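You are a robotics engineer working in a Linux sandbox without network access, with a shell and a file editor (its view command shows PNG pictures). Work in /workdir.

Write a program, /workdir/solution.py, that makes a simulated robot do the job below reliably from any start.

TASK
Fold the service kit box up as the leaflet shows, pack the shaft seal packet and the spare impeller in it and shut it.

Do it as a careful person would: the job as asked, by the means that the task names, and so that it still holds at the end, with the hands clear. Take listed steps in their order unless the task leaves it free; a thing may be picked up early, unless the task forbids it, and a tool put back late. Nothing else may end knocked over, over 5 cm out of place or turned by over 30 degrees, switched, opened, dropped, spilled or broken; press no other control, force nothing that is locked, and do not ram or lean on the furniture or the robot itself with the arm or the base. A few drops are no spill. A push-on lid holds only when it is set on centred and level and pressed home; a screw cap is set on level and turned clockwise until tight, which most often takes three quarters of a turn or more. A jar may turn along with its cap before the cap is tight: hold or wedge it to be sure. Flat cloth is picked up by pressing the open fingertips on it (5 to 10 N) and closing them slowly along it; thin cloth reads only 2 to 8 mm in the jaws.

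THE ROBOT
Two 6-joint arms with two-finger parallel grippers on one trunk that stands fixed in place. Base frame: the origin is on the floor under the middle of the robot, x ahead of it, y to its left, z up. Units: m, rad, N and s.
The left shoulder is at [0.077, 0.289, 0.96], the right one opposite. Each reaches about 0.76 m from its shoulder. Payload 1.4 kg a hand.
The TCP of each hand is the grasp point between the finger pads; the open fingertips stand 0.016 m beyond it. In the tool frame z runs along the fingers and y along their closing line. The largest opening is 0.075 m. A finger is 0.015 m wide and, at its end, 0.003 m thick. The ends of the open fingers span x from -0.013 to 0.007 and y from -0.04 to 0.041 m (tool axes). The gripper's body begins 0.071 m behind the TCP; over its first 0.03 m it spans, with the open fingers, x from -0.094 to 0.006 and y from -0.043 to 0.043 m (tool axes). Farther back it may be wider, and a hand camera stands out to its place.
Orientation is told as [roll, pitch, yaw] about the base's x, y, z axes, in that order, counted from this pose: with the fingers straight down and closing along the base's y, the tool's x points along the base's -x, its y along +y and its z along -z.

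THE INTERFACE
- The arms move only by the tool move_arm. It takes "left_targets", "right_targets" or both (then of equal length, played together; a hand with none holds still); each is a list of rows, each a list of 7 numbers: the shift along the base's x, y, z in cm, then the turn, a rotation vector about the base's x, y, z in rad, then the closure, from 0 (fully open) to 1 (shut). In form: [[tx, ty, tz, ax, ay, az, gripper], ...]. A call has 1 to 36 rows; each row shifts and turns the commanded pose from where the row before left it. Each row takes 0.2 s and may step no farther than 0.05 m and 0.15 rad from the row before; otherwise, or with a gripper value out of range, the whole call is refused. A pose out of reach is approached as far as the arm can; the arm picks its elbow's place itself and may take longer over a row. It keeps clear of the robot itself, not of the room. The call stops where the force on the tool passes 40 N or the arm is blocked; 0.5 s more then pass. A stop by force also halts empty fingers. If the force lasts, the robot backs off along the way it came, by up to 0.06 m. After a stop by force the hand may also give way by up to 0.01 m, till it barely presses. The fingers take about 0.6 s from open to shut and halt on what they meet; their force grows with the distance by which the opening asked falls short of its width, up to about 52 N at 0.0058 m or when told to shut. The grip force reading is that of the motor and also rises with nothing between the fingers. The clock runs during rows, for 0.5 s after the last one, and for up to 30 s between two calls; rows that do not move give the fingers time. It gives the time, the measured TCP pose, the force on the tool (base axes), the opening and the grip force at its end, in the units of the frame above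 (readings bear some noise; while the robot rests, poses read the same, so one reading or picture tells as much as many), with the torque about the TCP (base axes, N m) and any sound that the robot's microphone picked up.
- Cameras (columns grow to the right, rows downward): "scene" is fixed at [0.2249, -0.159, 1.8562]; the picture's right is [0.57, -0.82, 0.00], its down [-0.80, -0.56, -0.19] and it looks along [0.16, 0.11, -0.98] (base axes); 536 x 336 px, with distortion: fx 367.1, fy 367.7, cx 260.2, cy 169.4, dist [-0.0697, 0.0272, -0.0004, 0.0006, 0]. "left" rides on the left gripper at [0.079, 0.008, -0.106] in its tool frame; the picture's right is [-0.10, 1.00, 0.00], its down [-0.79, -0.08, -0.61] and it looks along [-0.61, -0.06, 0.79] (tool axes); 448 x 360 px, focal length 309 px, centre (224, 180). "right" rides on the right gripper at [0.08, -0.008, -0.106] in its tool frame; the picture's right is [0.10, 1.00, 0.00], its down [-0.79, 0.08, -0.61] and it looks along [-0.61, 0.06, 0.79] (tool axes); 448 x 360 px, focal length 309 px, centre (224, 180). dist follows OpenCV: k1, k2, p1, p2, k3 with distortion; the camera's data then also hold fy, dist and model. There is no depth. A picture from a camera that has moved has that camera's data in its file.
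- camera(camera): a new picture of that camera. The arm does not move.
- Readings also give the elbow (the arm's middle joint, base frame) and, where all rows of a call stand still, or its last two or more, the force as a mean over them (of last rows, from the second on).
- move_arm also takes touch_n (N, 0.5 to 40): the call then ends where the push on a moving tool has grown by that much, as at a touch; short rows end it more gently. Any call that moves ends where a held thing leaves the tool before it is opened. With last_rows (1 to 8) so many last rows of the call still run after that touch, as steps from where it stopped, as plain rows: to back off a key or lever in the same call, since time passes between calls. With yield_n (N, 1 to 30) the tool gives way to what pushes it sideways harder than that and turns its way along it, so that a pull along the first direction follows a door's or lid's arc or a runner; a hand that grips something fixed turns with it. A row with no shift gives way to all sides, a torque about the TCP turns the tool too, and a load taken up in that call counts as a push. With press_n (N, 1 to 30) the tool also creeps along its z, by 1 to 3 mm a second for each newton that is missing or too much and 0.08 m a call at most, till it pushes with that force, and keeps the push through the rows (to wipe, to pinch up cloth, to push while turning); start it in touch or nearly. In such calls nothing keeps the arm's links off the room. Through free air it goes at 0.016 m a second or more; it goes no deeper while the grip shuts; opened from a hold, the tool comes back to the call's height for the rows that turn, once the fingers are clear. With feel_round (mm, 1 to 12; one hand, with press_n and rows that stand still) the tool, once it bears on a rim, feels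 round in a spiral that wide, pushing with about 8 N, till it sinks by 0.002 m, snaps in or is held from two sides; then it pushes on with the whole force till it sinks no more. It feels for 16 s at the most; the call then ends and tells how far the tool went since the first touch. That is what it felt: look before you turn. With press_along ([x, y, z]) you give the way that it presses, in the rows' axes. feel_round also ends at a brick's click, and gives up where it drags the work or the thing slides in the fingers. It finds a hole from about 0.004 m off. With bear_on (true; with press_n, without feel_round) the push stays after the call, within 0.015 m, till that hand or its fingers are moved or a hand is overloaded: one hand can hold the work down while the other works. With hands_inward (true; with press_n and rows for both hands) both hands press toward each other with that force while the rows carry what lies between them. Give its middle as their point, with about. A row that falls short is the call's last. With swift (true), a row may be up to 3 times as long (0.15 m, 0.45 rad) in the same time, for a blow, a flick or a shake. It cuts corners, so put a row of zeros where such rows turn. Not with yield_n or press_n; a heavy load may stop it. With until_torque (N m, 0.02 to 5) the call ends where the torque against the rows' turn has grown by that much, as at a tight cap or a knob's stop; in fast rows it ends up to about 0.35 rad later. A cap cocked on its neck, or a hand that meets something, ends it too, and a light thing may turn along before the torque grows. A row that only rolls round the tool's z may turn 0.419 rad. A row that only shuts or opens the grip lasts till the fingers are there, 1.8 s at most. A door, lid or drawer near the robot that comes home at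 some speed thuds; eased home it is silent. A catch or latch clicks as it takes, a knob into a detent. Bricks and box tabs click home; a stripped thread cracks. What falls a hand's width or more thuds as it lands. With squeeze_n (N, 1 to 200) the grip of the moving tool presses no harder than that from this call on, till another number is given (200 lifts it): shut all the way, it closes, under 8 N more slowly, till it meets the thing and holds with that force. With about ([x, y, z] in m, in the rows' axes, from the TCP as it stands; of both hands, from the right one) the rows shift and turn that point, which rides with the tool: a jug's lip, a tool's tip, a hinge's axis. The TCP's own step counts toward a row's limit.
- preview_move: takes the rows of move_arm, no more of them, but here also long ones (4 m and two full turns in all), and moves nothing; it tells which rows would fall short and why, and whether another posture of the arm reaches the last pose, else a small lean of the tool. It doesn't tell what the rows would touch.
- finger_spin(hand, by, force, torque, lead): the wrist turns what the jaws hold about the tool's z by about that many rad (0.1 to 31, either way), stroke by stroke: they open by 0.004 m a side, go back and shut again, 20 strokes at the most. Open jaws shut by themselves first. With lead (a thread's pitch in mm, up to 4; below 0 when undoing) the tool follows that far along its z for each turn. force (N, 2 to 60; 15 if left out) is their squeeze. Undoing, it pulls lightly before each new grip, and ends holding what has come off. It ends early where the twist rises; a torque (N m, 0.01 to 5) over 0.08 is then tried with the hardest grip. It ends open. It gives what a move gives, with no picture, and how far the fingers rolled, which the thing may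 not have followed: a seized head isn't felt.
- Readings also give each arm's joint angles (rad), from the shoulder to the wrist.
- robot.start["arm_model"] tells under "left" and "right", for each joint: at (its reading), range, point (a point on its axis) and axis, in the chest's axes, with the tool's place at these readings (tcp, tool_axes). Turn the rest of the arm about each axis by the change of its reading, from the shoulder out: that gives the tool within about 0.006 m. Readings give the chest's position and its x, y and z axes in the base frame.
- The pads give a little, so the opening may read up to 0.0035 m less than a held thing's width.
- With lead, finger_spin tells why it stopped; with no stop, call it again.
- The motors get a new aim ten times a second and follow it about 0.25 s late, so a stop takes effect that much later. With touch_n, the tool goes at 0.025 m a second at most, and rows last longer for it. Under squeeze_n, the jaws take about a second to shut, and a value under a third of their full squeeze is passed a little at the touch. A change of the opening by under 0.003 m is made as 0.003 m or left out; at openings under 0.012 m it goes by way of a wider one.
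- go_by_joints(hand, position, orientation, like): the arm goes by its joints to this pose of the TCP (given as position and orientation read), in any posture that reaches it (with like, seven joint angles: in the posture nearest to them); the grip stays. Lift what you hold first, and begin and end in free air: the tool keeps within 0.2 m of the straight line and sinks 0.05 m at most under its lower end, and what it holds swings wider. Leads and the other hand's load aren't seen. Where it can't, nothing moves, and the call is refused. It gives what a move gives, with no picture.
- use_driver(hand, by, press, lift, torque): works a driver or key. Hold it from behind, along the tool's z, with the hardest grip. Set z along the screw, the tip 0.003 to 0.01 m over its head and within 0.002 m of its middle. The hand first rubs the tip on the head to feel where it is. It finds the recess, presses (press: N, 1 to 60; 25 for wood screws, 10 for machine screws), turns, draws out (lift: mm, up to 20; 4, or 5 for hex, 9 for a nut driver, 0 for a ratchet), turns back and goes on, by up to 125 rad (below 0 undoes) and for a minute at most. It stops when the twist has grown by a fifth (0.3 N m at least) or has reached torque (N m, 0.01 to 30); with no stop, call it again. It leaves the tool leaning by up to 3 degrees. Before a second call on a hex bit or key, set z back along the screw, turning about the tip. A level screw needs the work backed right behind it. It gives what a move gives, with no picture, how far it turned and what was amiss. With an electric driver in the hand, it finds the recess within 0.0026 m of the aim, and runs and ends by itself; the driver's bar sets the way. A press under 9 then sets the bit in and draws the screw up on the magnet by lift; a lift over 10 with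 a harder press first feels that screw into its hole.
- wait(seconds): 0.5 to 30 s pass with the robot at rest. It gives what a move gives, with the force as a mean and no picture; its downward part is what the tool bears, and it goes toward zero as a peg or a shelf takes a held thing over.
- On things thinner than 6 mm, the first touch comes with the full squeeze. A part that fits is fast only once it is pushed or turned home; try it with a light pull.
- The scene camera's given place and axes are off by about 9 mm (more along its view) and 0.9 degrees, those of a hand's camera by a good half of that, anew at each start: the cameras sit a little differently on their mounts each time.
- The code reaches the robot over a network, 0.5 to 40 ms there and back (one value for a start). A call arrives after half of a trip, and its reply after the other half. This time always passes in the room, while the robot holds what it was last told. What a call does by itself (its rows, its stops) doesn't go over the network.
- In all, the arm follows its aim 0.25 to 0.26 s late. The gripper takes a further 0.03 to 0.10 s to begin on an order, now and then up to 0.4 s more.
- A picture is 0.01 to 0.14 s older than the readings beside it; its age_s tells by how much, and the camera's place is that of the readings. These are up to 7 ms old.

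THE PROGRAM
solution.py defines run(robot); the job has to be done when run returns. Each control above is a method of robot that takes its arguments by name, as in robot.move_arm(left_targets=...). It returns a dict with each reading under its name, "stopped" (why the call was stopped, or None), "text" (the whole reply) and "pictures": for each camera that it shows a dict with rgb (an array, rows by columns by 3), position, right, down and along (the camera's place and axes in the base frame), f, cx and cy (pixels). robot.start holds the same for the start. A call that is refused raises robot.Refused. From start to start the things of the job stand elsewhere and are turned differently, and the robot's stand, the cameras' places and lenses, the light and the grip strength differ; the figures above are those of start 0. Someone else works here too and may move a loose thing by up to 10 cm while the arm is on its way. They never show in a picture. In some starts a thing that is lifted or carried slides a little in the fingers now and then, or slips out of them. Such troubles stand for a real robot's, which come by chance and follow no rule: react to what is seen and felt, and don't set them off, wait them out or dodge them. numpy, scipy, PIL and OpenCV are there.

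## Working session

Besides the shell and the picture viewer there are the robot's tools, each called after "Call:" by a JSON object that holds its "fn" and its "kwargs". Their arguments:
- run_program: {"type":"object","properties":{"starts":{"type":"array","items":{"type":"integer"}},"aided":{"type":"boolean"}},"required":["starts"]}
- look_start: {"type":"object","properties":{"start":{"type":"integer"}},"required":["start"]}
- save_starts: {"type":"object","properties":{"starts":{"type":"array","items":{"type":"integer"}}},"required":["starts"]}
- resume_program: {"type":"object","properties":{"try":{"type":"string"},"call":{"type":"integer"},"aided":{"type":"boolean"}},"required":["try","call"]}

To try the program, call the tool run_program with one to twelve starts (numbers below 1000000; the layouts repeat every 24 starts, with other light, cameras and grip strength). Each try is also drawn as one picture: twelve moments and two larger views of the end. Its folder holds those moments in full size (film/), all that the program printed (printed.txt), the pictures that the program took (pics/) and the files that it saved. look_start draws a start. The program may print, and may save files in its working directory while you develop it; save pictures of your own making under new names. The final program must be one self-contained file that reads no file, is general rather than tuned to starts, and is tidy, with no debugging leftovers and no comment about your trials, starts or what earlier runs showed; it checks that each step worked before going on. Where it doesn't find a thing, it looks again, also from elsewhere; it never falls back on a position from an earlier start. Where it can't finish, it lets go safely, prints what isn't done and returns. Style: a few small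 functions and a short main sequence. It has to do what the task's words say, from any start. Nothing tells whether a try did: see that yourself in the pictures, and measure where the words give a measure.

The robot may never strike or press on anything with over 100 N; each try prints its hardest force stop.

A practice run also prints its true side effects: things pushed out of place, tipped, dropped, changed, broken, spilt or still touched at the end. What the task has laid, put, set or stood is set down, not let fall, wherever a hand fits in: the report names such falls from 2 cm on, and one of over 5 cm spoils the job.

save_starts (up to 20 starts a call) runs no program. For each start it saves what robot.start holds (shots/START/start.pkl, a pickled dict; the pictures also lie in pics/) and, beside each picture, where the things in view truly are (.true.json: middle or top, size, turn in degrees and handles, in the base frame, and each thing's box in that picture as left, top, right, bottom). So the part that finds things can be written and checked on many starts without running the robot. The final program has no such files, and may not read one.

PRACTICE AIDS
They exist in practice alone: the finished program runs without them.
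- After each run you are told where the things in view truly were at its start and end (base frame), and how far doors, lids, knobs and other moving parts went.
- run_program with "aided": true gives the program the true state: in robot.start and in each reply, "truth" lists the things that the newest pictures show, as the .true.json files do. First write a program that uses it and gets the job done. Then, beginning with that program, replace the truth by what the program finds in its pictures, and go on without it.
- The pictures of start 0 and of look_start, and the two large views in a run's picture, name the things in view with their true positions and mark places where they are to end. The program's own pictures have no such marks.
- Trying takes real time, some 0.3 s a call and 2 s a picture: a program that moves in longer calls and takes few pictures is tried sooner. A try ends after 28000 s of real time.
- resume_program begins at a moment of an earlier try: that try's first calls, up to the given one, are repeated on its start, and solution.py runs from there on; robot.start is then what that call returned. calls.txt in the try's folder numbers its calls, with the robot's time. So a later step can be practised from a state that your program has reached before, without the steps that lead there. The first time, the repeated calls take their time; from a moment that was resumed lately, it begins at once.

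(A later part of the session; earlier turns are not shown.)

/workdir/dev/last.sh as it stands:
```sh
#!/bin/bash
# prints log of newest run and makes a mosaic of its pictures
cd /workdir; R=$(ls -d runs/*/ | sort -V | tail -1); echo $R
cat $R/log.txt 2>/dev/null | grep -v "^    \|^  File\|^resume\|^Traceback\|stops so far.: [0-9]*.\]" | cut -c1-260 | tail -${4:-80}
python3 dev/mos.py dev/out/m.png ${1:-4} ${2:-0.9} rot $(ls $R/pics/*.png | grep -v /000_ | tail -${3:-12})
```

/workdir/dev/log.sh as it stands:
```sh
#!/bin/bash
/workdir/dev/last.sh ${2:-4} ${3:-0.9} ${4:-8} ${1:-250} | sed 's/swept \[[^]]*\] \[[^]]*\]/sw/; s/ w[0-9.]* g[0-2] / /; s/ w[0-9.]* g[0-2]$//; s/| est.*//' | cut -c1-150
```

```bash
cd /workdir; sed -n 1,330p dev/p3.py
```

```text
from p2 import *
from collections import namedtuple
from itertools import product
from scipy.spatial.distance import cdist
HOLD = 18

# ---------------------------------------------------------------- choosing postures

# balls that cover an open hand, from its TCP: fingers, body, wrist, camera; then two for the forearm
BALLS = np.array([[0, 38, 6], [0, -38, 6], [-28, 38, -50], [-28, -38, -50], [-44, 0, -100], [-44, 0, -166],
                  [85, 0, -120], [25, 0, -110]], float)
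RADII = vec(10, 10, 42, 42, 62, 70, 30, 28, 68, 55)
READY = {"left": vec(300, 330, 930), "right": vec(300, -330, 930)}


def other(name):
    return HANDS[name == "left"]


def rate(rig, name, tips, axes, force, opening=OPEN):
    """How well an arm follows each path (1 is comfortable, below 0 impossible), and where its balls pass.

    The robot's own guards watch the commanded posture, which a press leads far beyond the true one: both count.
    """
    shoulder = rig.arms[name].shoulder
    joints, margin = rig.joints_for(name, tips, axes)
    tcp, R, joint_axes, points = chain(shoulder, joints)
    lever = np.cross(joint_axes, (tcp + R @ TIP)[..., None, :] - points)
    lag = np.sum(lever * (force @ rig.axes.T)[..., None, :], -1) / STIFFNESS
    margin = np.min([margin, 0.03 + np.minimum(joints + lag - JOINT_LOW, JOINT_HIGH - joints - lag).min(-1),
                     5 * (0.25 - np.abs(lag).max(-1))], 0)
    joints = np.concatenate([joints, joints + lag], -2)
    tcp, R, _, points = chain(shoulder, joints)
    spread = np.tile(np.broadcast_to(opening / OPEN, len(force)), 2)[:, None, None] * Y + X + Z
    balls = np.concatenate([tcp[..., None, :] + spread * BALLS @ R.swapaxes(-1, -2), points[..., 3:4, :],
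                            0.6 * points[..., 3:4, :] + 0.4 * points[..., 2:3, :]], -2)
    x, z = balls[..., :8, 0], balls[..., :8, 2]
    trunk = np.hypot(np.maximum(x - 140, 0), np.maximum(np.abs(z - 843) - 53, 0)) - np.clip(RADII[:8], 30, 58)
    camera = z[..., :margin.shape[-1], 6].min(-1) - TABLE - 45
    worst = np.min([margin.min(-1) / 0.15, trunk.min((-1, -2)) / 20, camera / 20], 0)
    return np.minimum(worst, 1) - 0.1 * np.abs(joints[..., 5]).max(-1), balls


def clearance(points, tips, axes, opening):
    """Distance from a hand in each pose to the nearest of the points."""
    local = np.einsum("...ki,...ij->...kj", points - tips[..., None, :], axes)
    x, y, back = local[..., 0], np.abs(local[..., 1]) - opening / 2, -local[..., 2]
    fingers = np.max([-back, x - 7, (-x - 6 - 1.1 * back) / 1.5, -x - 96, (y - 3 - 0.5 * back) / 1.1, y - 58], 0)
    return np.minimum(fingers, np.linalg.norm(local + TIP - BALLS[6], axis=-1) - 35).min(-1)


def postures(leans, step):
    """Tool axes with the fingers leaning in all directions and the camera on all sides, and their lean."""
    choices = list(product(leans, range(0, 360, step), range(0, 360, step)))
    return np.array([leaning(toward, lean) @ upright(side) for lean, toward, side in choices]), np.array(choices)[:, 0]


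def level_postures(leans, step):
    """Tool axes with both fingertips at one height, and their lean."""
    choices = list(product(leans, range(0, 360, step)))
    return np.array([leaning(side, lean) @ upright(side) for lean, side in choices]), np.abs(choices)[:, 0]


PUSH_AXES, PUSH_LEAN = postures((8, 18, 28, 38), 30)


def panel_frame(rig, name, **angles):
    """Rotation and shift of a panel in the box frame, with some creases set to other angles."""
    values = [angles.get(n, rig.belief.angle(n)) for n in NAMES]
    rotations, shifts = fold_up(np.zeros(3), 0, values)[:2]
    return (rotations, shifts) if name is None else (rotations[NAMES.index(name)], shifts[NAMES.index(name)])


def raised_card(rig, *states, skip=None):
    """Outline points of the card that stand above the table, now and in the states to come."""
    points, kept = [], np.array(NAMES)[EDGE_PANEL] != skip
    for angles in ({},) + states:
        rotations, shifts = panel_frame(rig, None, **angles)
        points.append((np.einsum("nij,nj->ni", rotations[EDGE_PANEL], EDGE_POINT) + shifts[EDGE_PANEL])[kept][::3])
    points = np.concatenate(points)
    return np.r_[points[points[:, 2] > 12], [-1000 * Z]]


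# ways for one hand to keep the box still: fingertip places, tool axes, costs, the downward force, and whether it grips
Holds = namedtuple("Holds", "tips axes cost press grip")


def pins(rig, places, *states):
    """Both fingertips of the open hand press the card down."""
    axes, lean = level_postures(range(-36, 37, 12), 15)
    tips, axes, lean = np.repeat(places, len(axes), 0), np.tile(axes, (len(places), 1, 1)), np.tile(lean, len(places))
    room = clearance(raised_card(rig, *states), tips, axes, OPEN)
    return Holds(tips + 6 * np.abs(axes[:, 2, :1]) * Z, axes, lean / 150 + np.maximum(1.5 - room / 6, 0), HOLD, False)


def grips(rig, panels=("side+", "side-"), press=0, *states):
    """The jaws take a raised side wall or wing from above."""
    tips, axes, cost = [], [], []
    for panel in panels:
        card, flap = raised_card(rig, *states, skip=panel), FLAPS[panel]
        for slide, side, lean in product(np.linspace(-1.2, 1.2, 6) * flap.slides[-1], (90, 270), range(-30, 41, 10)):
            tips.append(flap.crease + slide * Y + (flap.length - 27) * Z)
            axes.append(leaning(side, -lean) @ upright(side))
            cost.append(abs(lean) / 150 + max(2 - clearance(card, tips[-1], axes[-1], 50) / 5, 0))
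    return Holds(np.array(tips), np.array(axes), np.array(cost), press, True)


def best_of(scores, places, count):
    """The highest scores in each neighbourhood of places."""
    group = np.unique(np.round(places / 20), axis=0, return_inverse=True)[1].ravel()
    order = np.argsort(-scores)
    return np.concatenate([order[group[order] == g][:count] for g in range(group.max() + 1)])


def share_out(rig, tips, axes, force, opening, cost, holds):
    """Pick the working hand and one of its paths, and the other hand's hold."""
    best = (-np.inf,)
    for name in HANDS:
        work, a = rate(rig, name, tips, axes, force, opening)
        hold, b = rate(rig, other(name), holds.tips[:, None] + [0 * Z, 70 * Z], np.stack([holds.axes] * 2, 1),
                       np.array([-holds.press * Z, 0 * Z]))
        work, hold = work - cost, hold - holds.cost
        shortlist = best_of(hold, holds.tips, 30)
        for i in sorted(best_of(work, tips[:, 1], 20), key=lambda i: -work[i]):
            twist = np.abs(np.cross(tips[i] - holds.tips[shortlist, None], force)[..., 2]).max(-1) * (not holds.grip)
            total = work[i] + hold[shortlist] - np.maximum(twist - 300, 0) / 200
            j, total = shortlist[total > best[0]], total[total > best[0]]
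            if len(j):
                gap = cdist(b[j, ::2].reshape(-1, 3), a[i].reshape(-1, 3)).reshape(len(j), 2, len(RADII), -1, len(RADII))
                gap = (gap.min((1, 3)) - RADII - RADII[:, None]).min((1, 2))
                total += np.minimum(gap / 12 - 2.5, 0)
                k = total.argmax()
                best = max(best, (total[k], name, i, j[k], (work[i], hold[j[k]], gap[k])))
    return best


# ---------------------------------------------------------------- holding and moving the box

def withdraw(rig, *names):
    """Let go, lift the hands off and take them to their own sides."""
    for name in names:
        arm = rig.arms[name]
        if arm.width == 0:
            arm.width = 40
            rig.stay(name, 4)
            rig.play()
        rig.to(name, force=np.zeros(3))
        arm.point = TIP
        p = rig.at(name, commanded=True)[0]
        rig.to(name, p + max(0, 90 - p[2]) * Z, speed=100)
        rig.travel(name, (READY[name] - rig.origin) @ rig.axes, rig.axes.T @ leaning(0, 15) @ upright(180), width=OPEN)
        rig.play()
        if name in rig.adrift:
            rig.resync(name)


def approach(rig, name, tip, axes):
    rig.arms[name].point = TIP
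    rig.travel(name, tip, axes, width=OPEN)
    rig.stay(name)
    rig.play()
    return rig.look(name)


def take_hold(rig, name, holds, j):
    place = holds.tips[j]
    seen = approach(rig, name, place + 80 * Z, holds.axes[j])
    if holds.grip:
        rig.to(name, place + 45 * Z, width=50, speed=100)
        rig.to(name, place)
        rig.play()
        if not nip(rig, name, 25):
            raise Stuck("a wall was missed")
    else:
        rig.to(name, place + 14 * Z, speed=100)
        rig.to(name, place, speed=25)
    rig.to(name, force=-holds.press * Z)
    rig.play()
    rig.debug(f"hold {seen:.2f}", name)


def slide_box(rig, centre, yaw, holds):
    """Take hold of the box and slide it over the table to another place."""
    shift, twist = (vec(*centre, rig.origin[2]) - rig.origin) @ rig.axes, yaw - rig.belief.x[3]
    stages = [(0, 70), (0, 0), (0.5, 0), (1, 0), (1, 70)]
    tips = np.stack([holds.tips @ turn(Z, u * twist).T + u * shift + up * Z for u, up in stages], 1)
    axes = np.stack([turn(Z, u * twist) @ holds.axes for u, _ in stages], 1)
    force = np.array([-holds.press * Z * (up == 0) for _, up in stages])
    scores = {name: rate(rig, name, tips, axes, force)[0] - holds.cost for name in HANDS}
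    name = max(HANDS, key=lambda n: scores[n].max())
    j = scores[name].argmax()
    print("slide", name, scores[name][j], holds.tips[j])
    take_hold(rig, name, holds, j)
    p0, R0 = rig.at(name)
    count = int(max(np.linalg.norm(tips[j, 3] - tips[j, 1]) / 10, abs(twist) / 3)) + 1
    drag = 0.33 * holds.press * unit(tips[j, 3] - tips[j, 1] + 1e-6)
    for u in np.arange(1, count + 1) / count:
        T = turn(Z, u * twist)
        rig.to(name, T @ holds.tips[j] + u * shift + 2 * Z * (holds.press == 0), T @ holds.axes[j], force=drag - holds.press * Z)
    rig.to(name, force=-holds.press * Z)
    rig.play()
    rig.debug("slid", name)
    p1, R1 = rig.at(name)
    turned = logm(R1 @ R0.T)[2] / DEG
    rig.belief.x[:2] += (rig.axes @ (p1 - turn(Z, turned) @ p0))[:2]
    rig.belief.x[3] += turned
    rig.belief.loosen(8, 4)
    rig.use_box_frame()
    rig.arms[name].width = max(rig.arms[name].width, 40)
    rig.stay(name, 4)
    rig.play()
    rig.to(name, force=np.zeros(3))
    rig.to(name, rig.at(name, commanded=True)[0] + 90 * Z, speed=100)
    rig.stay(name)
    rig.play()
    print("look", round(rig.look(name), 2))
    withdraw(rig, name)


DRAG_PLACES = np.array([[x, y, CARD] for x in (-60, 0, 60) for y in (-160, -105, -50, 0, 50, 105, 160, 240)]
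                       + [[x, y, CARD] for x in (-112, 112) for y in (-50, 0, 50)])


def drag_blank(rig, centre, yaw, press=9):
    """Slide and turn the flat blank under the fingertips of both hands."""
    shift, twist = (vec(*centre, rig.origin[2]) - rig.origin) @ rig.axes, yaw - rig.belief.x[3]

    def moved(places, u):
        return places @ turn(Z, u * twist).T + u * shift

    stages = [(0, 70), (0, 0), (0.5, 0), (1, 0), (1, 70)]
    axes, lean = postures((5, 15, 25), 45)
    tips = np.stack([moved(DRAG_PLACES, u) + up * Z for u, up in stages], 1)
    force = np.array([-press * Z * (up == 0) for _, up in stages])
    scores, balls, picks = [], [], []
    for name in HANDS:
        score, passed = rate(rig, name, np.repeat(tips[:, None], len(axes), 1),
                             np.broadcast_to(axes[:, None], (len(tips), len(axes), 5, 3, 3)), force, 0)
        picks.append((score - lean / 100).argmax(1))
        scores.append((score - lean / 100).max(1))
        balls.append(passed[np.arange(len(tips)), picks[-1]])
    gap = (np.linalg.norm(balls[0][:, None, :, :, None] - balls[1][:, :, None], axis=-1) - RADII - RADII[:, None]).min((2, 3, 4))
    total = (scores[0][:, None] + scores[1] + np.minimum(gap / 12 - 3, 0)
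             + np.minimum(cdist(DRAG_PLACES, DRAG_PLACES) / 300, 1))
    pair = np.unravel_index(total.argmax(), total.shape)
    print("drag", total[pair], DRAG_PLACES[list(pair)].ravel(), gap[pair])
    places = dict(zip(HANDS, DRAG_PLACES[list(pair)]))
    for name, i, pick in zip(HANDS, pair, picks):
        approach(rig, name, places[name] + 70 * Z, axes[pick[i]])
    for name, place in places.items():
        rig.to(name, place + 14 * Z, width=1)
        rig.to(name, place, speed=25)
        rig.to(name, force=-press * Z)
    rig.play()
    before = np.array([rig.at(name)[0] for name in HANDS])
    count = int(max(np.linalg.norm(moved(p, 1) - p) for p in before) / 10) + 1
    for u in np.arange(1, count + 1) / count:
        for name, place in zip(HANDS, before):
            drag = 0.35 * press * unit(moved(place, u + 0.01) - moved(place, u) + 1e-9)
            rig.to(name, moved(place, u), force=drag - press * Z, speed=200)
    for name in HANDS:
        rig.stay(name, 2)
    rig.play()
    after = np.array([rig.at(name)[0] for name in HANDS])
    rig.debug(f"dragged {(after - moved(before, 1)).ravel()}")
    for name in HANDS:
        rig.to(name, force=-press * Z)
        rig.to(name, force=np.zeros(3))
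        rig.to(name, rig.at(name, commanded=True)[0] + 70 * Z, speed=100)
        rig.to(name, width=OPEN)
        rig.stay(name, 4)
    rig.play()
    turned = np.angle(complex(*(after[0] - after[1])[:2]) / complex(*(before[0] - before[1])[:2]), deg=True)
    rig.belief.place_box(rig.origin + rig.axes @ (after - before @ turn(Z, turned).T).mean(0), rig.belief.x[3] + turned)
    print("looks", [round(rig.look(name), 2) for name in HANDS])
    withdraw(rig, *HANDS)


# ---------------------------------------------------------------- folding

# where a point of the hand is to be, the tool axes, the jaws' opening, that point, the way it pushes, and its force
Station = namedtuple("Station", "place axes opening point normal force")


def team_up(rig, choices, route, cost, holds):
    """Hold the box with one hand and bring the other over the start of the best route. Returns hand and choice."""
    def above(station):
        return station._replace(place=station.place * [1, 1, 0] + max(80, station.place[2] + 40) * Z, opening=OPEN, force=0 * Z)

    routes = [[above(r[0]), *r, above(r[-2])] for r in (route(*choice) for choice in choices)]
    tips = np.array([[s.place + s.axes @ (TIP - s.point) for s in r] for r in routes])
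    axes = np.array([[s.axes for s in r] for r in routes])
    score, name, i, j, parts = share_out(rig, tips, axes, np.array([s.force for s in routes[0]]),
                                         np.array([s.opening for s in routes[0]]), np.array(cost), holds)
    print(name, np.array(parts), choices[i], "hold", holds.tips[j], holds.axes[j, :, 2] * 10, holds.axes[j, :, 0] * 10)
    take_hold(rig, other(name), holds, j)
    rig.belief.loosen(2, 1.5)
    print("look", round(approach(rig, name, tips[i, 0], axes[i, 0]), 2))
    return name, choices[i]


def sweep(rig, routes, rows_held=15):
    """Lead each hand through its stations.

    A soft arm only keeps to its path if it is led by the card's resistance, so that push is corrected on the way.
    """
    more = {name: np.zeros(3) for name in routes}
    for k, stations in enumerate(zip(*(route + route[-1:] * 2 for route in routes.values()))):
        for name, s in zip(routes, stations):
            rig.arms[name].point = s.point
            rig.to(name, s.place, s.axes, s.force + more[name], s.opening, speed=40)
            rig.stay(name)
        rig.play()
        for name, s in zip(routes, stations):
            error = (s.place - rig.at(name)[0]) * (k > 0)
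            more[name] += error / vec(11, 11, 8) if s.normal is None else error @ s.normal * s.normal / 10
            more[name] *= min(1, 3 / max(np.linalg.norm(more[name]), 1e-6))
            rig.debug(f"swept {s.place} {more[name]}", name)
    rig.stay(name, rows_held)
    rig.play()
    rig.debug("held", name)


def slack_start(stations):
    return [stations[0]._replace(force=0 * Z)] + stations[1:]


def back_off(rig, name, stations):
    for s in stations[::-1]:
        rig.arms[name].point = s.point
```

```bash
cd /workdir; sed -n 330,600p dev/p3.py
```

```text
        rig.arms[name].point = s.point
        rig.to(name, s.place, s.axes, 0 * Z, s.opening)


def set_after(held):
    """The angle to which a crease springs back."""
    return 0.635 * held - 6


def jaws_across(out, side, lean, tilt):
    """Tool axes with the jaws closing across a crease; the fingers lean along it and tilt toward the free edge."""
    along = np.cross(out, Z)
    return turn(along, tilt) @ turn(out, lean) @ upright(np.arctan2(along[1], along[0]) / DEG + side)


def finger(out, axes, opening):
    """The fingertip that lies farther along `out`, in the tool frame."""
    return TIP + np.sign(out @ axes[:, 1]) * opening / 2 * Y


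# a point on its crease, the direction to its free edge, its length, the force that bends it there, places along it
Flap = namedtuple("Flap", "crease out length bend slides")
FLAPS = {"flap": Flap(FLAP * Y, Y, 44.7, 4.2, (-35, 0, 35)),
         "front": Flap(-END * Y, -Y, 109.2, 2.3, (-12, 0, 12)), "top": Flap(-129.6 * Y, -Y, 56.2, 4, (-12, 0, 12))}
for _m, _tag in ((1, "+"), (-1, "-")):
    FLAPS["side" + _tag] = Flap(_m * SIDE * X, _m * X, 53.5, 3.7, (-40, -20, 0, 20, 40))
    FLAPS["wing" + _tag] = Flap(_m * WING * X + 215 * Y, _m * X, 45.5, 3.7, (-18, 0, 18))
EDGE_PUSH = 8.3


def hook_choices(flap):
    """Places along the crease, sides for the camera, leans and tilts, with their costs."""
    choices = list(product(flap.slides, (0, 180), range(-24, 25, 6), (-8, -18, -28)))
    return choices, [(lean / 35) ** 2 + abs(slide) / 300 + tilt / 100 for slide, _, lean, tilt in choices]


def hook_route(flap, angles, slide, side, lean, tilt):
    """The outer finger at the flat flap's edge, and then behind the flap at each of the angles."""
    crease, out, length, bend, _ = flap
    crease = crease + slide * np.abs(np.cross(out, Z)) + 6 * abs(np.sin(lean * DEG)) * Z
    axes = jaws_across(out, side, lean, -7)
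    stations = [Station(crease + length * out, axes, OPEN, finger(out, axes, OPEN), -out, -3 * Z - EDGE_PUSH * out)]
    for angle in angles:
        now, opening = np.interp(angle, (70, 125), (-7, tilt)), np.interp(angle, (60, 100), (OPEN, 26))
        T, axes = turn(np.cross(out, Z), angle), jaws_across(out, side, lean, now)
        overlap = np.interp(angle, (55, 85, 100, 135), (8, 13, 13, 9))
        place = T @ (length * out - CARD / 2 * Z - overlap * turn(np.cross(out, Z), max(90 - angle + now, 0)) @ out)
        place[2] = max(4, place[2] + CARD / 2)
        stations.append(Station(crease + place, axes, opening, finger(out, axes, opening), T @ Z if angle < 50 else None,
                                bend * T @ (Z - np.interp(angle, (35, 70), (1, 0)) * out)))
    return stations


def lift_edge(rig, name, flap, edge, axes):
    """Press a finger's pad against a flat flap's edge and carry the edge up by friction. Tells whether it came."""
    holder, out = other(name), flap.out
    held, press = rig.arms[holder].force @ rig.axes, min(EDGE_PUSH, 3 * flap.bend)
    rig.to(name, edge + 9 * out + 16 * Z, axes, speed=100)
    rig.stay(name)
    rig.to(name, edge + 9 * out, speed=25)
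    rig.to(name, force=-4 * Z)
    rig.to(name, edge, force=-4 * Z - 6 * out, speed=15)
    rig.to(holder, force=held + 2 * out)
    rig.stay(name, 2)
    rig.play()
    rig.debug("at edge", name)
    crease = rig.at(name)[0] * [1, 1, 0] + edge[2] * Z - flap.length * out
    rig.to(name, force=-2 * Z - press * out)
    rig.to(holder, force=held + (press - 4.5) * out)
    for angle in np.r_[0:21:1.5, 21:40:3]:
        T = turn(np.cross(out, Z), angle)
        rig.to(name, crease + flap.length * T @ out, force=T @ (flap.bend * min(0.08 + angle / 16.5, 1) * Z - press * out))
    rig.stay(name, 15)
    rig.play()
    rig.debug("lifted", name)
    came = np.linalg.norm(rig.at(name)[0] - rig.at(name, commanded=True)[0]) < 4.6 * press
    rig.to(name, force=np.zeros(3))
    rig.to(holder, force=held)
    rig.to(name, crease + (flap.length + 12) * out + 38 * Z)
    return came


def lift_flap(rig, name, flap, choice):
    """Raise a flat flap's edge far enough for a finger to get behind it."""
    edge, = hook_route(flap, (), *choice)
    rig.arms[name].point = edge.point
    if not any(lift_edge(rig, name, flap, edge.place, jaws_across(flap.out, *choice[1:3], tilt))
               for tilt in (-7, -4, -10, -6, -3, -12)):
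        raise Stuck("a flap could not be lifted")
    rig.to(name, edge.place + 12 * flap.out + 5 * Z, edge.axes)
    rig.play(); rig.debug("released", name)


def bear_down(rig, name, station, depth):
    """Press ever harder till the finger has sunk by the given depth, and hold it there."""
    way = unit(station.force / np.linalg.norm(station.force) - Z)
    rig.to(name, force=8 * way)
    rig.stay(name, 3)
    rig.play()
    start, force, sunk = rig.at(name)[0], 8, 0
    for _ in range(25):
        force = np.clip(force + np.clip((depth - sunk) / 4, -1, 1.5), 8, 20)
        rig.to(name, start + sunk * unit(station.force), force=force * way)
        rig.stay(name)
        rig.play()
        sunk = (rig.at(name)[0] - start) @ unit(station.force)
        rig.debug(f"bear {force:.1f} {sunk:.1f}", name)
        if sunk > depth - 1:
            break
    rig.to(name, force=(force - 3) * way)
    rig.stay(name, 15)
    rig.play()
    rig.debug("held", name)


def fold_flap(rig, panel, holds, over):
    """Lift a flap's edge, hook the finger behind it, carry it past upright and hold it till the crease has set."""
    flap = FLAPS[panel]
    choices, cost = hook_choices(flap)
    name, choice = team_up(rig, choices, lambda *c: hook_route(flap, (60, min(100, over), over), *c), cost, holds)
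    lift_flap(rig, name, flap, choice)
    if panel.startswith(("side", "wing")):
        stations = hook_route(flap, np.linspace(15, 138, 13), *choice)[1:]
        sweep(rig, {name: slack_start(stations)}, 0)
        bear_down(rig, name, stations[-1], 10.5 if panel.startswith("side") else 6.5)
    else:
        flap = flap._replace(length=min(flap.length, 97))
        stations = hook_route(flap, np.arange(over, 10, -11)[::-1], *choice)[1:]
        sweep(rig, {name: slack_start(stations)})
    back_off(rig, name, stations[5:])
    withdraw(rig, name, other(name))
    rig.belief.loosen(3, 1)
    rig.belief.expect(panel, set_after(over), 6)


BASE_PLACES = np.array([[x, y, CARD] for x in range(-40, 41, 20) for y in range(-60, 61, 20)])
LID_PLACES = np.array([[x, y, CARD] for x in range(-60, 61, 20) for y in (120, 140, 160, 185, 210, 235)])


def nip(rig, name, squeeze=20):
    """Shut the jaws and tell whether they hold a single sheet of card."""
    rig.jaws(name, 0)
    rig.play(squeeze_n=squeeze)
    rig.debug("nipped", name)
    return 1 < rig.arms[name].opening < 4.5


def fold_ear(rig, m, n, holds):
    """Take an ear by its upper edge, swing it in past square and hold it till its crease has set."""
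    wall, panel = "side" + "+-"[m < 0], ("front" if n < 0 else "back") + " ear" + "+-"[m < 0]

    def route(side, lean, early, over, count=5):
        stations = []
        for k, angle in enumerate(np.linspace(rig.belief.angle(panel) + early, over, count)):
            R, t = panel_frame(rig, panel, **{panel: angle, wall: min(rig.belief.angle(wall), 88)})
            toward = np.angle(complex(*(n * R[:2, 1])), deg=True)
            stations.append(Station(R @ vec(m * 126, n * (EAR + 37), CARD / 2) + t,
                                    leaning(toward, lean) @ upright(toward + side), 0 if k else 60, TIP, None, 0 * Z))
        return stations

    choices = list(product((0, 180), range(-24, 25, 6), (8, 22), (148,) if n < 0 else (148, 134, 120)))
    cost = [(lean / 40) ** 2 + early / 200 + (148 - over) / 100 for _, lean, early, over in choices]
    name, choice = team_up(rig, choices, route, cost, holds)
    first, *stations = route(*choice, 18)
    rig.to(name, first.place + 25 * Z, first.axes, width=66)
    rig.to(name, first.place)
    rig.play()
    if not nip(rig, name):
        raise Stuck("the " + panel + " was missed")
    for s in stations:
        rig.to(name, s.place, s.axes, 0.7 * Z)
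    rig.stay(name, 40)
    rig.play()
    rig.debug("held", name)
    back_off(rig, name, stations[11:])
    rig.play()
    rig.debug("back", name)
    withdraw(rig, name, other(name))
    rig.belief.loosen(3, 1)
    rig.belief.expect(panel, set_after(choice[-1]), 8)


FRONT_HOLDS = np.array([[x, y, CARD] for x in (-25, 0, 25) for y in (15, 30, 45, 55)])
RAISE_HOLDS = np.array([[x, y, CARD] for x in (-25, 0, 25) for y in (10, 25, 40)])
# the angles of the front wall, its top and its inner wall; how far along that the finger pushes; how hard ahead and down
ROLL = [(15, 10, 0, 52, 0, 0), (28, 10, 0, 44, 0, 0), (40, 10, 0, 38, 0.5, 0), (52, 10, 0, 32, 1.5, 0), (64, 12, 0, 28, 2, 0),
        (76, 15, 0, 26, 2.5, 0), (88, 20, 2, 26, 3, 0.5), (90, 32, 5, 26, 4, 2), (90, 46, 7, 26, 4, 4), (90, 60, 8, 26, 4, 6),
        (90, 74, 9, 26, 3, 7), (90, 88, 10, 26, 2, 8), (90, 90, 14, 28, 2, 8), (90, 90, 22, 30, 2, 8),
        (90, 90, 32, 32, 1, 7), (90, 90, 42, 35, 0, 7), (90, 90, 50, 39, 0, 6), (90, 90, 57, 43, 0, 5), (90, 90, 62, 46, 0, 4)]


def click_tabs(rig, name):
    """Pinch the rolled wall flat, wring the eased jaws down it till its tabs click, and press its top level."""
    arm = rig.arms[name]
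    rig.heard.clear()
    for squeeze in (15, 35, 45, 55):
        if arm.opening > 10:
            rig.jaws(name, 0)
            rig.stay(name, 5)
            rig.play(may_slip=True, squeeze_n=squeeze)
            rig.debug("pinched", name)
    if arm.opening > 10:
        raise Stuck("the inner wall does not go down")
    arm.point, arm.aim, flat = TIP, arm.joints, arm.opening
    wall, axes = rig.at(name)[0] * [1, 1, 0], rig.at(name)[1]

    def pinch(width):
        rig.to(name, force=0 * Z)
        rig.jaws(name, 13)
        rig.to(name, wall + 16 * Z, axes, force=2 * Z)
        rig.play(may_slip=True, squeeze_n=200)
        rig.jaws(name, width)
        rig.stay(name, 4)
        rig.play(may_slip=True)
        rig.debug("eased", name)

    for ease in (0.8, 1.1, 0.6, 0.8, 1.4, 0.4):
        if "click" not in rig.heard:
            pinch(flat + ease)
            rig.to(name, force=-15 * Z)
            for twist in (7, -7, 7, 0):
                rig.to(name, R=turn(Y, twist) @ axes)
            rig.play(may_slip=True)
            rig.debug("slid", name)
            pinch(flat - 1)
    rig.to(name, force=0 * Z)
    rig.jaws(name, 26)
    rig.play(may_slip=True, squeeze_n=30)
    rig.to(name, wall + 72 * Z)
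    rig.jaws(name, 2)
    rig.to(name, wall + 57 * Z + Y, speed=25)
    rig.to(name, force=-16 * Z)
    rig.stay(name, 15)
    rig.play()
    rig.debug("topped", name)
    if "click" not in rig.heard:
        raise Stuck("the tabs did not click")


def roll_front(rig, holds):
    """Push the front wall upright, roll its inner wall over the ears and squeeze the two together till the tabs click."""
    def route(slide, side, lean, tilt, steps=[ROLL[k] for k in (0, 6, 11, -1)]):
        stations = []
        for front, top, inner, radius, ahead, down in steps:
            R, t = panel_frame(rig, "inner", front=front, top=top, inner=inner)
            place, normal = R @ vec(slide, -136.5 - radius, 0) + t, R[:, 2]
            axes = jaws_across(-Y, side, lean, -np.interp(top + inner, (90, 140), (tilt, 0)))
            opening = np.interp(top + inner, (100, 125), (58, place[1] + END + 6))
            back = np.array([[0, 0, 0], [0, 3, 0], [0, 7.5, -13]]) * [1, np.sign(axes[1, 1]), 1] @ axes.T
            stations.append(Station(place - (back @ normal).max() * normal, axes, opening, finger(Y, axes, opening),
                                    None, vec(0, ahead, -down)))
        return stations

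    choices = list(product((-15, 0, 15), (0, 180), range(-24, 25, 6), (-10, 0, 10, 20)))
    name, choice = team_up(rig, choices, route, [(lean / 35) ** 2 + abs(slide) / 300 - tilt / 50
                                                 for slide, _, lean, tilt in choices], holds)
    rig.jaws(name, 58)
    sweep(rig, {name: route(*choice, ROLL)}, 2)
    click_tabs(rig, name)
    withdraw(rig, name, other(name))
    rig.belief.loosen(3, 1)
    for panel in ("front", "top", "inner", "front ear+", "front ear-", "side+", "side-"):
        rig.belief.expect(panel, 90, 2)
```

Call:
{"fn": "resume_program", "kwargs": {"try": "095_start21", "call": 404, "aided": true}}

```text
start 21: the program ran to its end; ended at 865 s after 6 calls; force stops 0; side effects: kit box right dust is still touched; picture: runs/096_start21/film.png
truly, at the start (base frame, m): service kit box middle [0.501, 0.055, 0.741], turned 19.0 degrees; shaft seal packet middle [0.767, -0.179, 0.749], turned -83.0 degrees; service kit box inside top [0.5, 0.056, 0.743], turned 19.0 degrees; spare impeller middle [0.632, -0.221, 0.748], turned -42.0 degrees; service kit box lid flap middle [0.407, 0.334, 0.741], turned to 0.0 degrees (shut 90.0, open 0.0); service kit box left front ear middle [0.426, -0.079, 0.741], turned to -0.0 degrees (shut 90.0, open 0.0); service kit box lid middle [0.436, 0.245, 0.741], turned to 0.0 degrees (shut 90.0, open 0.0); service kit box left side middle [0.393, 0.018, 0.741], turned to -0.0 degrees (shut 90.0, open 0.0); service kit box left lid wing middle [0.339, 0.216, 0.741], turned to 0.0 degrees (shut 90.0, open 0.0); service kit box right lid wing middle [0.532, 0.281, 0.741], turned to 0.0 degrees (shut 90.0, open 0.0); service kit box inner wall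 middle [0.552, -0.1, 0.741], turned to -0.0 degrees (shut 90.0, open 0.0); service kit box wall top middle [0.543, -0.072, 0.741], turned to -0.0 degrees (shut 90.0, open 0.0); service kit box front wall middle [0.534, -0.043, 0.741], turned to -0.0 degrees (shut 90.0, open 0.0); service kit box left back ear middle [0.361, 0.116, 0.741], turned to 0.0 degrees (shut 90.0, open 0.0); service kit box back wall middle [0.468, 0.152, 0.741], turned to -0.0 degrees (shut 90.0, open 0.0); service kit box right back ear middle [0.575, 0.188, 0.741], turned to 0.0 degrees (shut 90.0, open 0.0)
truly, at the end (base frame, m): service kit box middle [0.386, -0.031, 0.742], turned 20.0 degrees; shaft seal packet middle [0.41, -0.018, 0.752], turned -160.0 degrees; service kit box inside top [0.385, -0.029, 0.743], turned 20.0 degrees; spare impeller middle [0.345, -0.045, 0.751], turned -26.0 degrees; service kit box right lid wing middle [0.392, 0.189, 0.762], turned to 90.4 degrees (shut 90.0, open 0.0); service kit box lid middle [0.316, 0.158, 0.741], turned to 0.0 degrees (shut 90.0, open 0.0); service kit box lid flap middle [0.287, 0.237, 0.76], turned to 56.0 degrees (shut 90.0, open 0.0); service kit box right back ear middle [0.414, 0.059, 0.769], turned to 86.5 degrees (shut 90.0, open 0.0); service kit box back wall middle [0.35, 0.066, 0.742], turned to -0.1 degrees (shut 90.0, open 0.0); service kit box wall top middle [0.411, -0.1, 0.795], turned to 85.0 degrees (shut 90.0, open 0.0); service kit box left side middle [0.304, -0.061, 0.768], turned to 88.9 degrees (shut 90.0, open 0.0); service kit box inner wall middle [0.41, -0.096, 0.769], turned to 94.2 degrees (shut 90.0, open 0.0); service kit box left back ear middle [0.306, 0.019, 0.769], turned to 88.6 degrees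 (shut 90.0, open 0.0); service kit box front wall middle [0.412, -0.103, 0.768], turned to 89.5 degrees (shut 90.0, open 0.0); service kit box right side middle [0.468, -0.001, 0.768], turned to 88.9 degrees (shut 90.0, open 0.0); service kit box left lid wing middle [0.219, 0.126, 0.742], turned to 0.0 degrees (shut 90.0, open 0.0)
truly, parts that move: service kit box lid flap turns from 90 (shut) to 0 (open) degrees: 0 at the start, 0 to 99.1 on the way, 56 at the end; service kit box left front ear turns from 90 (shut) to 0 (open) degrees: -0 at the start, -0 to 89.9 on the way, 89.6 at the end; service kit box lid turns from 90 (shut) to 0 (open) degrees: 0 at the start, -0.1 to 0.7 on the way, 0 at the end; service kit box left side turns from 90 (shut) to 0 (open) degrees: -0 at the start, -0 to 88.9 on the way, 88.9 at the end; service kit box left lid wing turns from 90 (shut) to 0 (open) degrees: 0 at the start, 0 to 0.3 on the way, 0 at the end; service kit box right lid wing turns from 90 (shut) to 0 (open) degrees: 0 at the start, 0 to 166.4 on the way, 90.4 at the end; service kit box inner wall turns from 90 (shut) to 0 (open) degrees: -0 at the start, -0 to 94.2 on the way, 94.2 at the end; service kit box wall top turns from 90 (shut) to 0 (open) degrees: -0 at the start, -0 to 85 on the way, 85 at the end
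```

```bash
cd /workdir; dev/log.sh 60
```

```text
runs/096_start21/
right [ 0.2  0.8 29.6] (0, 180, 0, -28) hold [ 82.  202.   18.5] [ 0.   3.4 -9.4] [0.  9.4 3.4]
408 nipped l:81,203,14 P-0,0,-0 w2.3 g29 box[386 -31 741] 20 t0 fl=56 fe-=90 s-=89 w+=90 in=94 tp=85 fr=90 be-=89 be+=86 s+=89 fe+=90
409 hold 0.76 l:81,202,12 P-0,-0,-8 w2.3 g29
   ! 410 ['right hand out of reach, approached as far as the arm can: row 14 (row 14: the arm would meet the other arm; short by 0.023 m and 0.07 rad)
p1.Stuck: a move fell short

410 failed l:81,201,12 P-0,0,-8 w2.3 g29 r:-26,-1,156 P-19,38,101 box[386 -31 742] 20 t0 fl=56 fe-=90 s-=89 w+=90 in=94 tp=85 fr=90 be-=89 be+=86 s+=8
```

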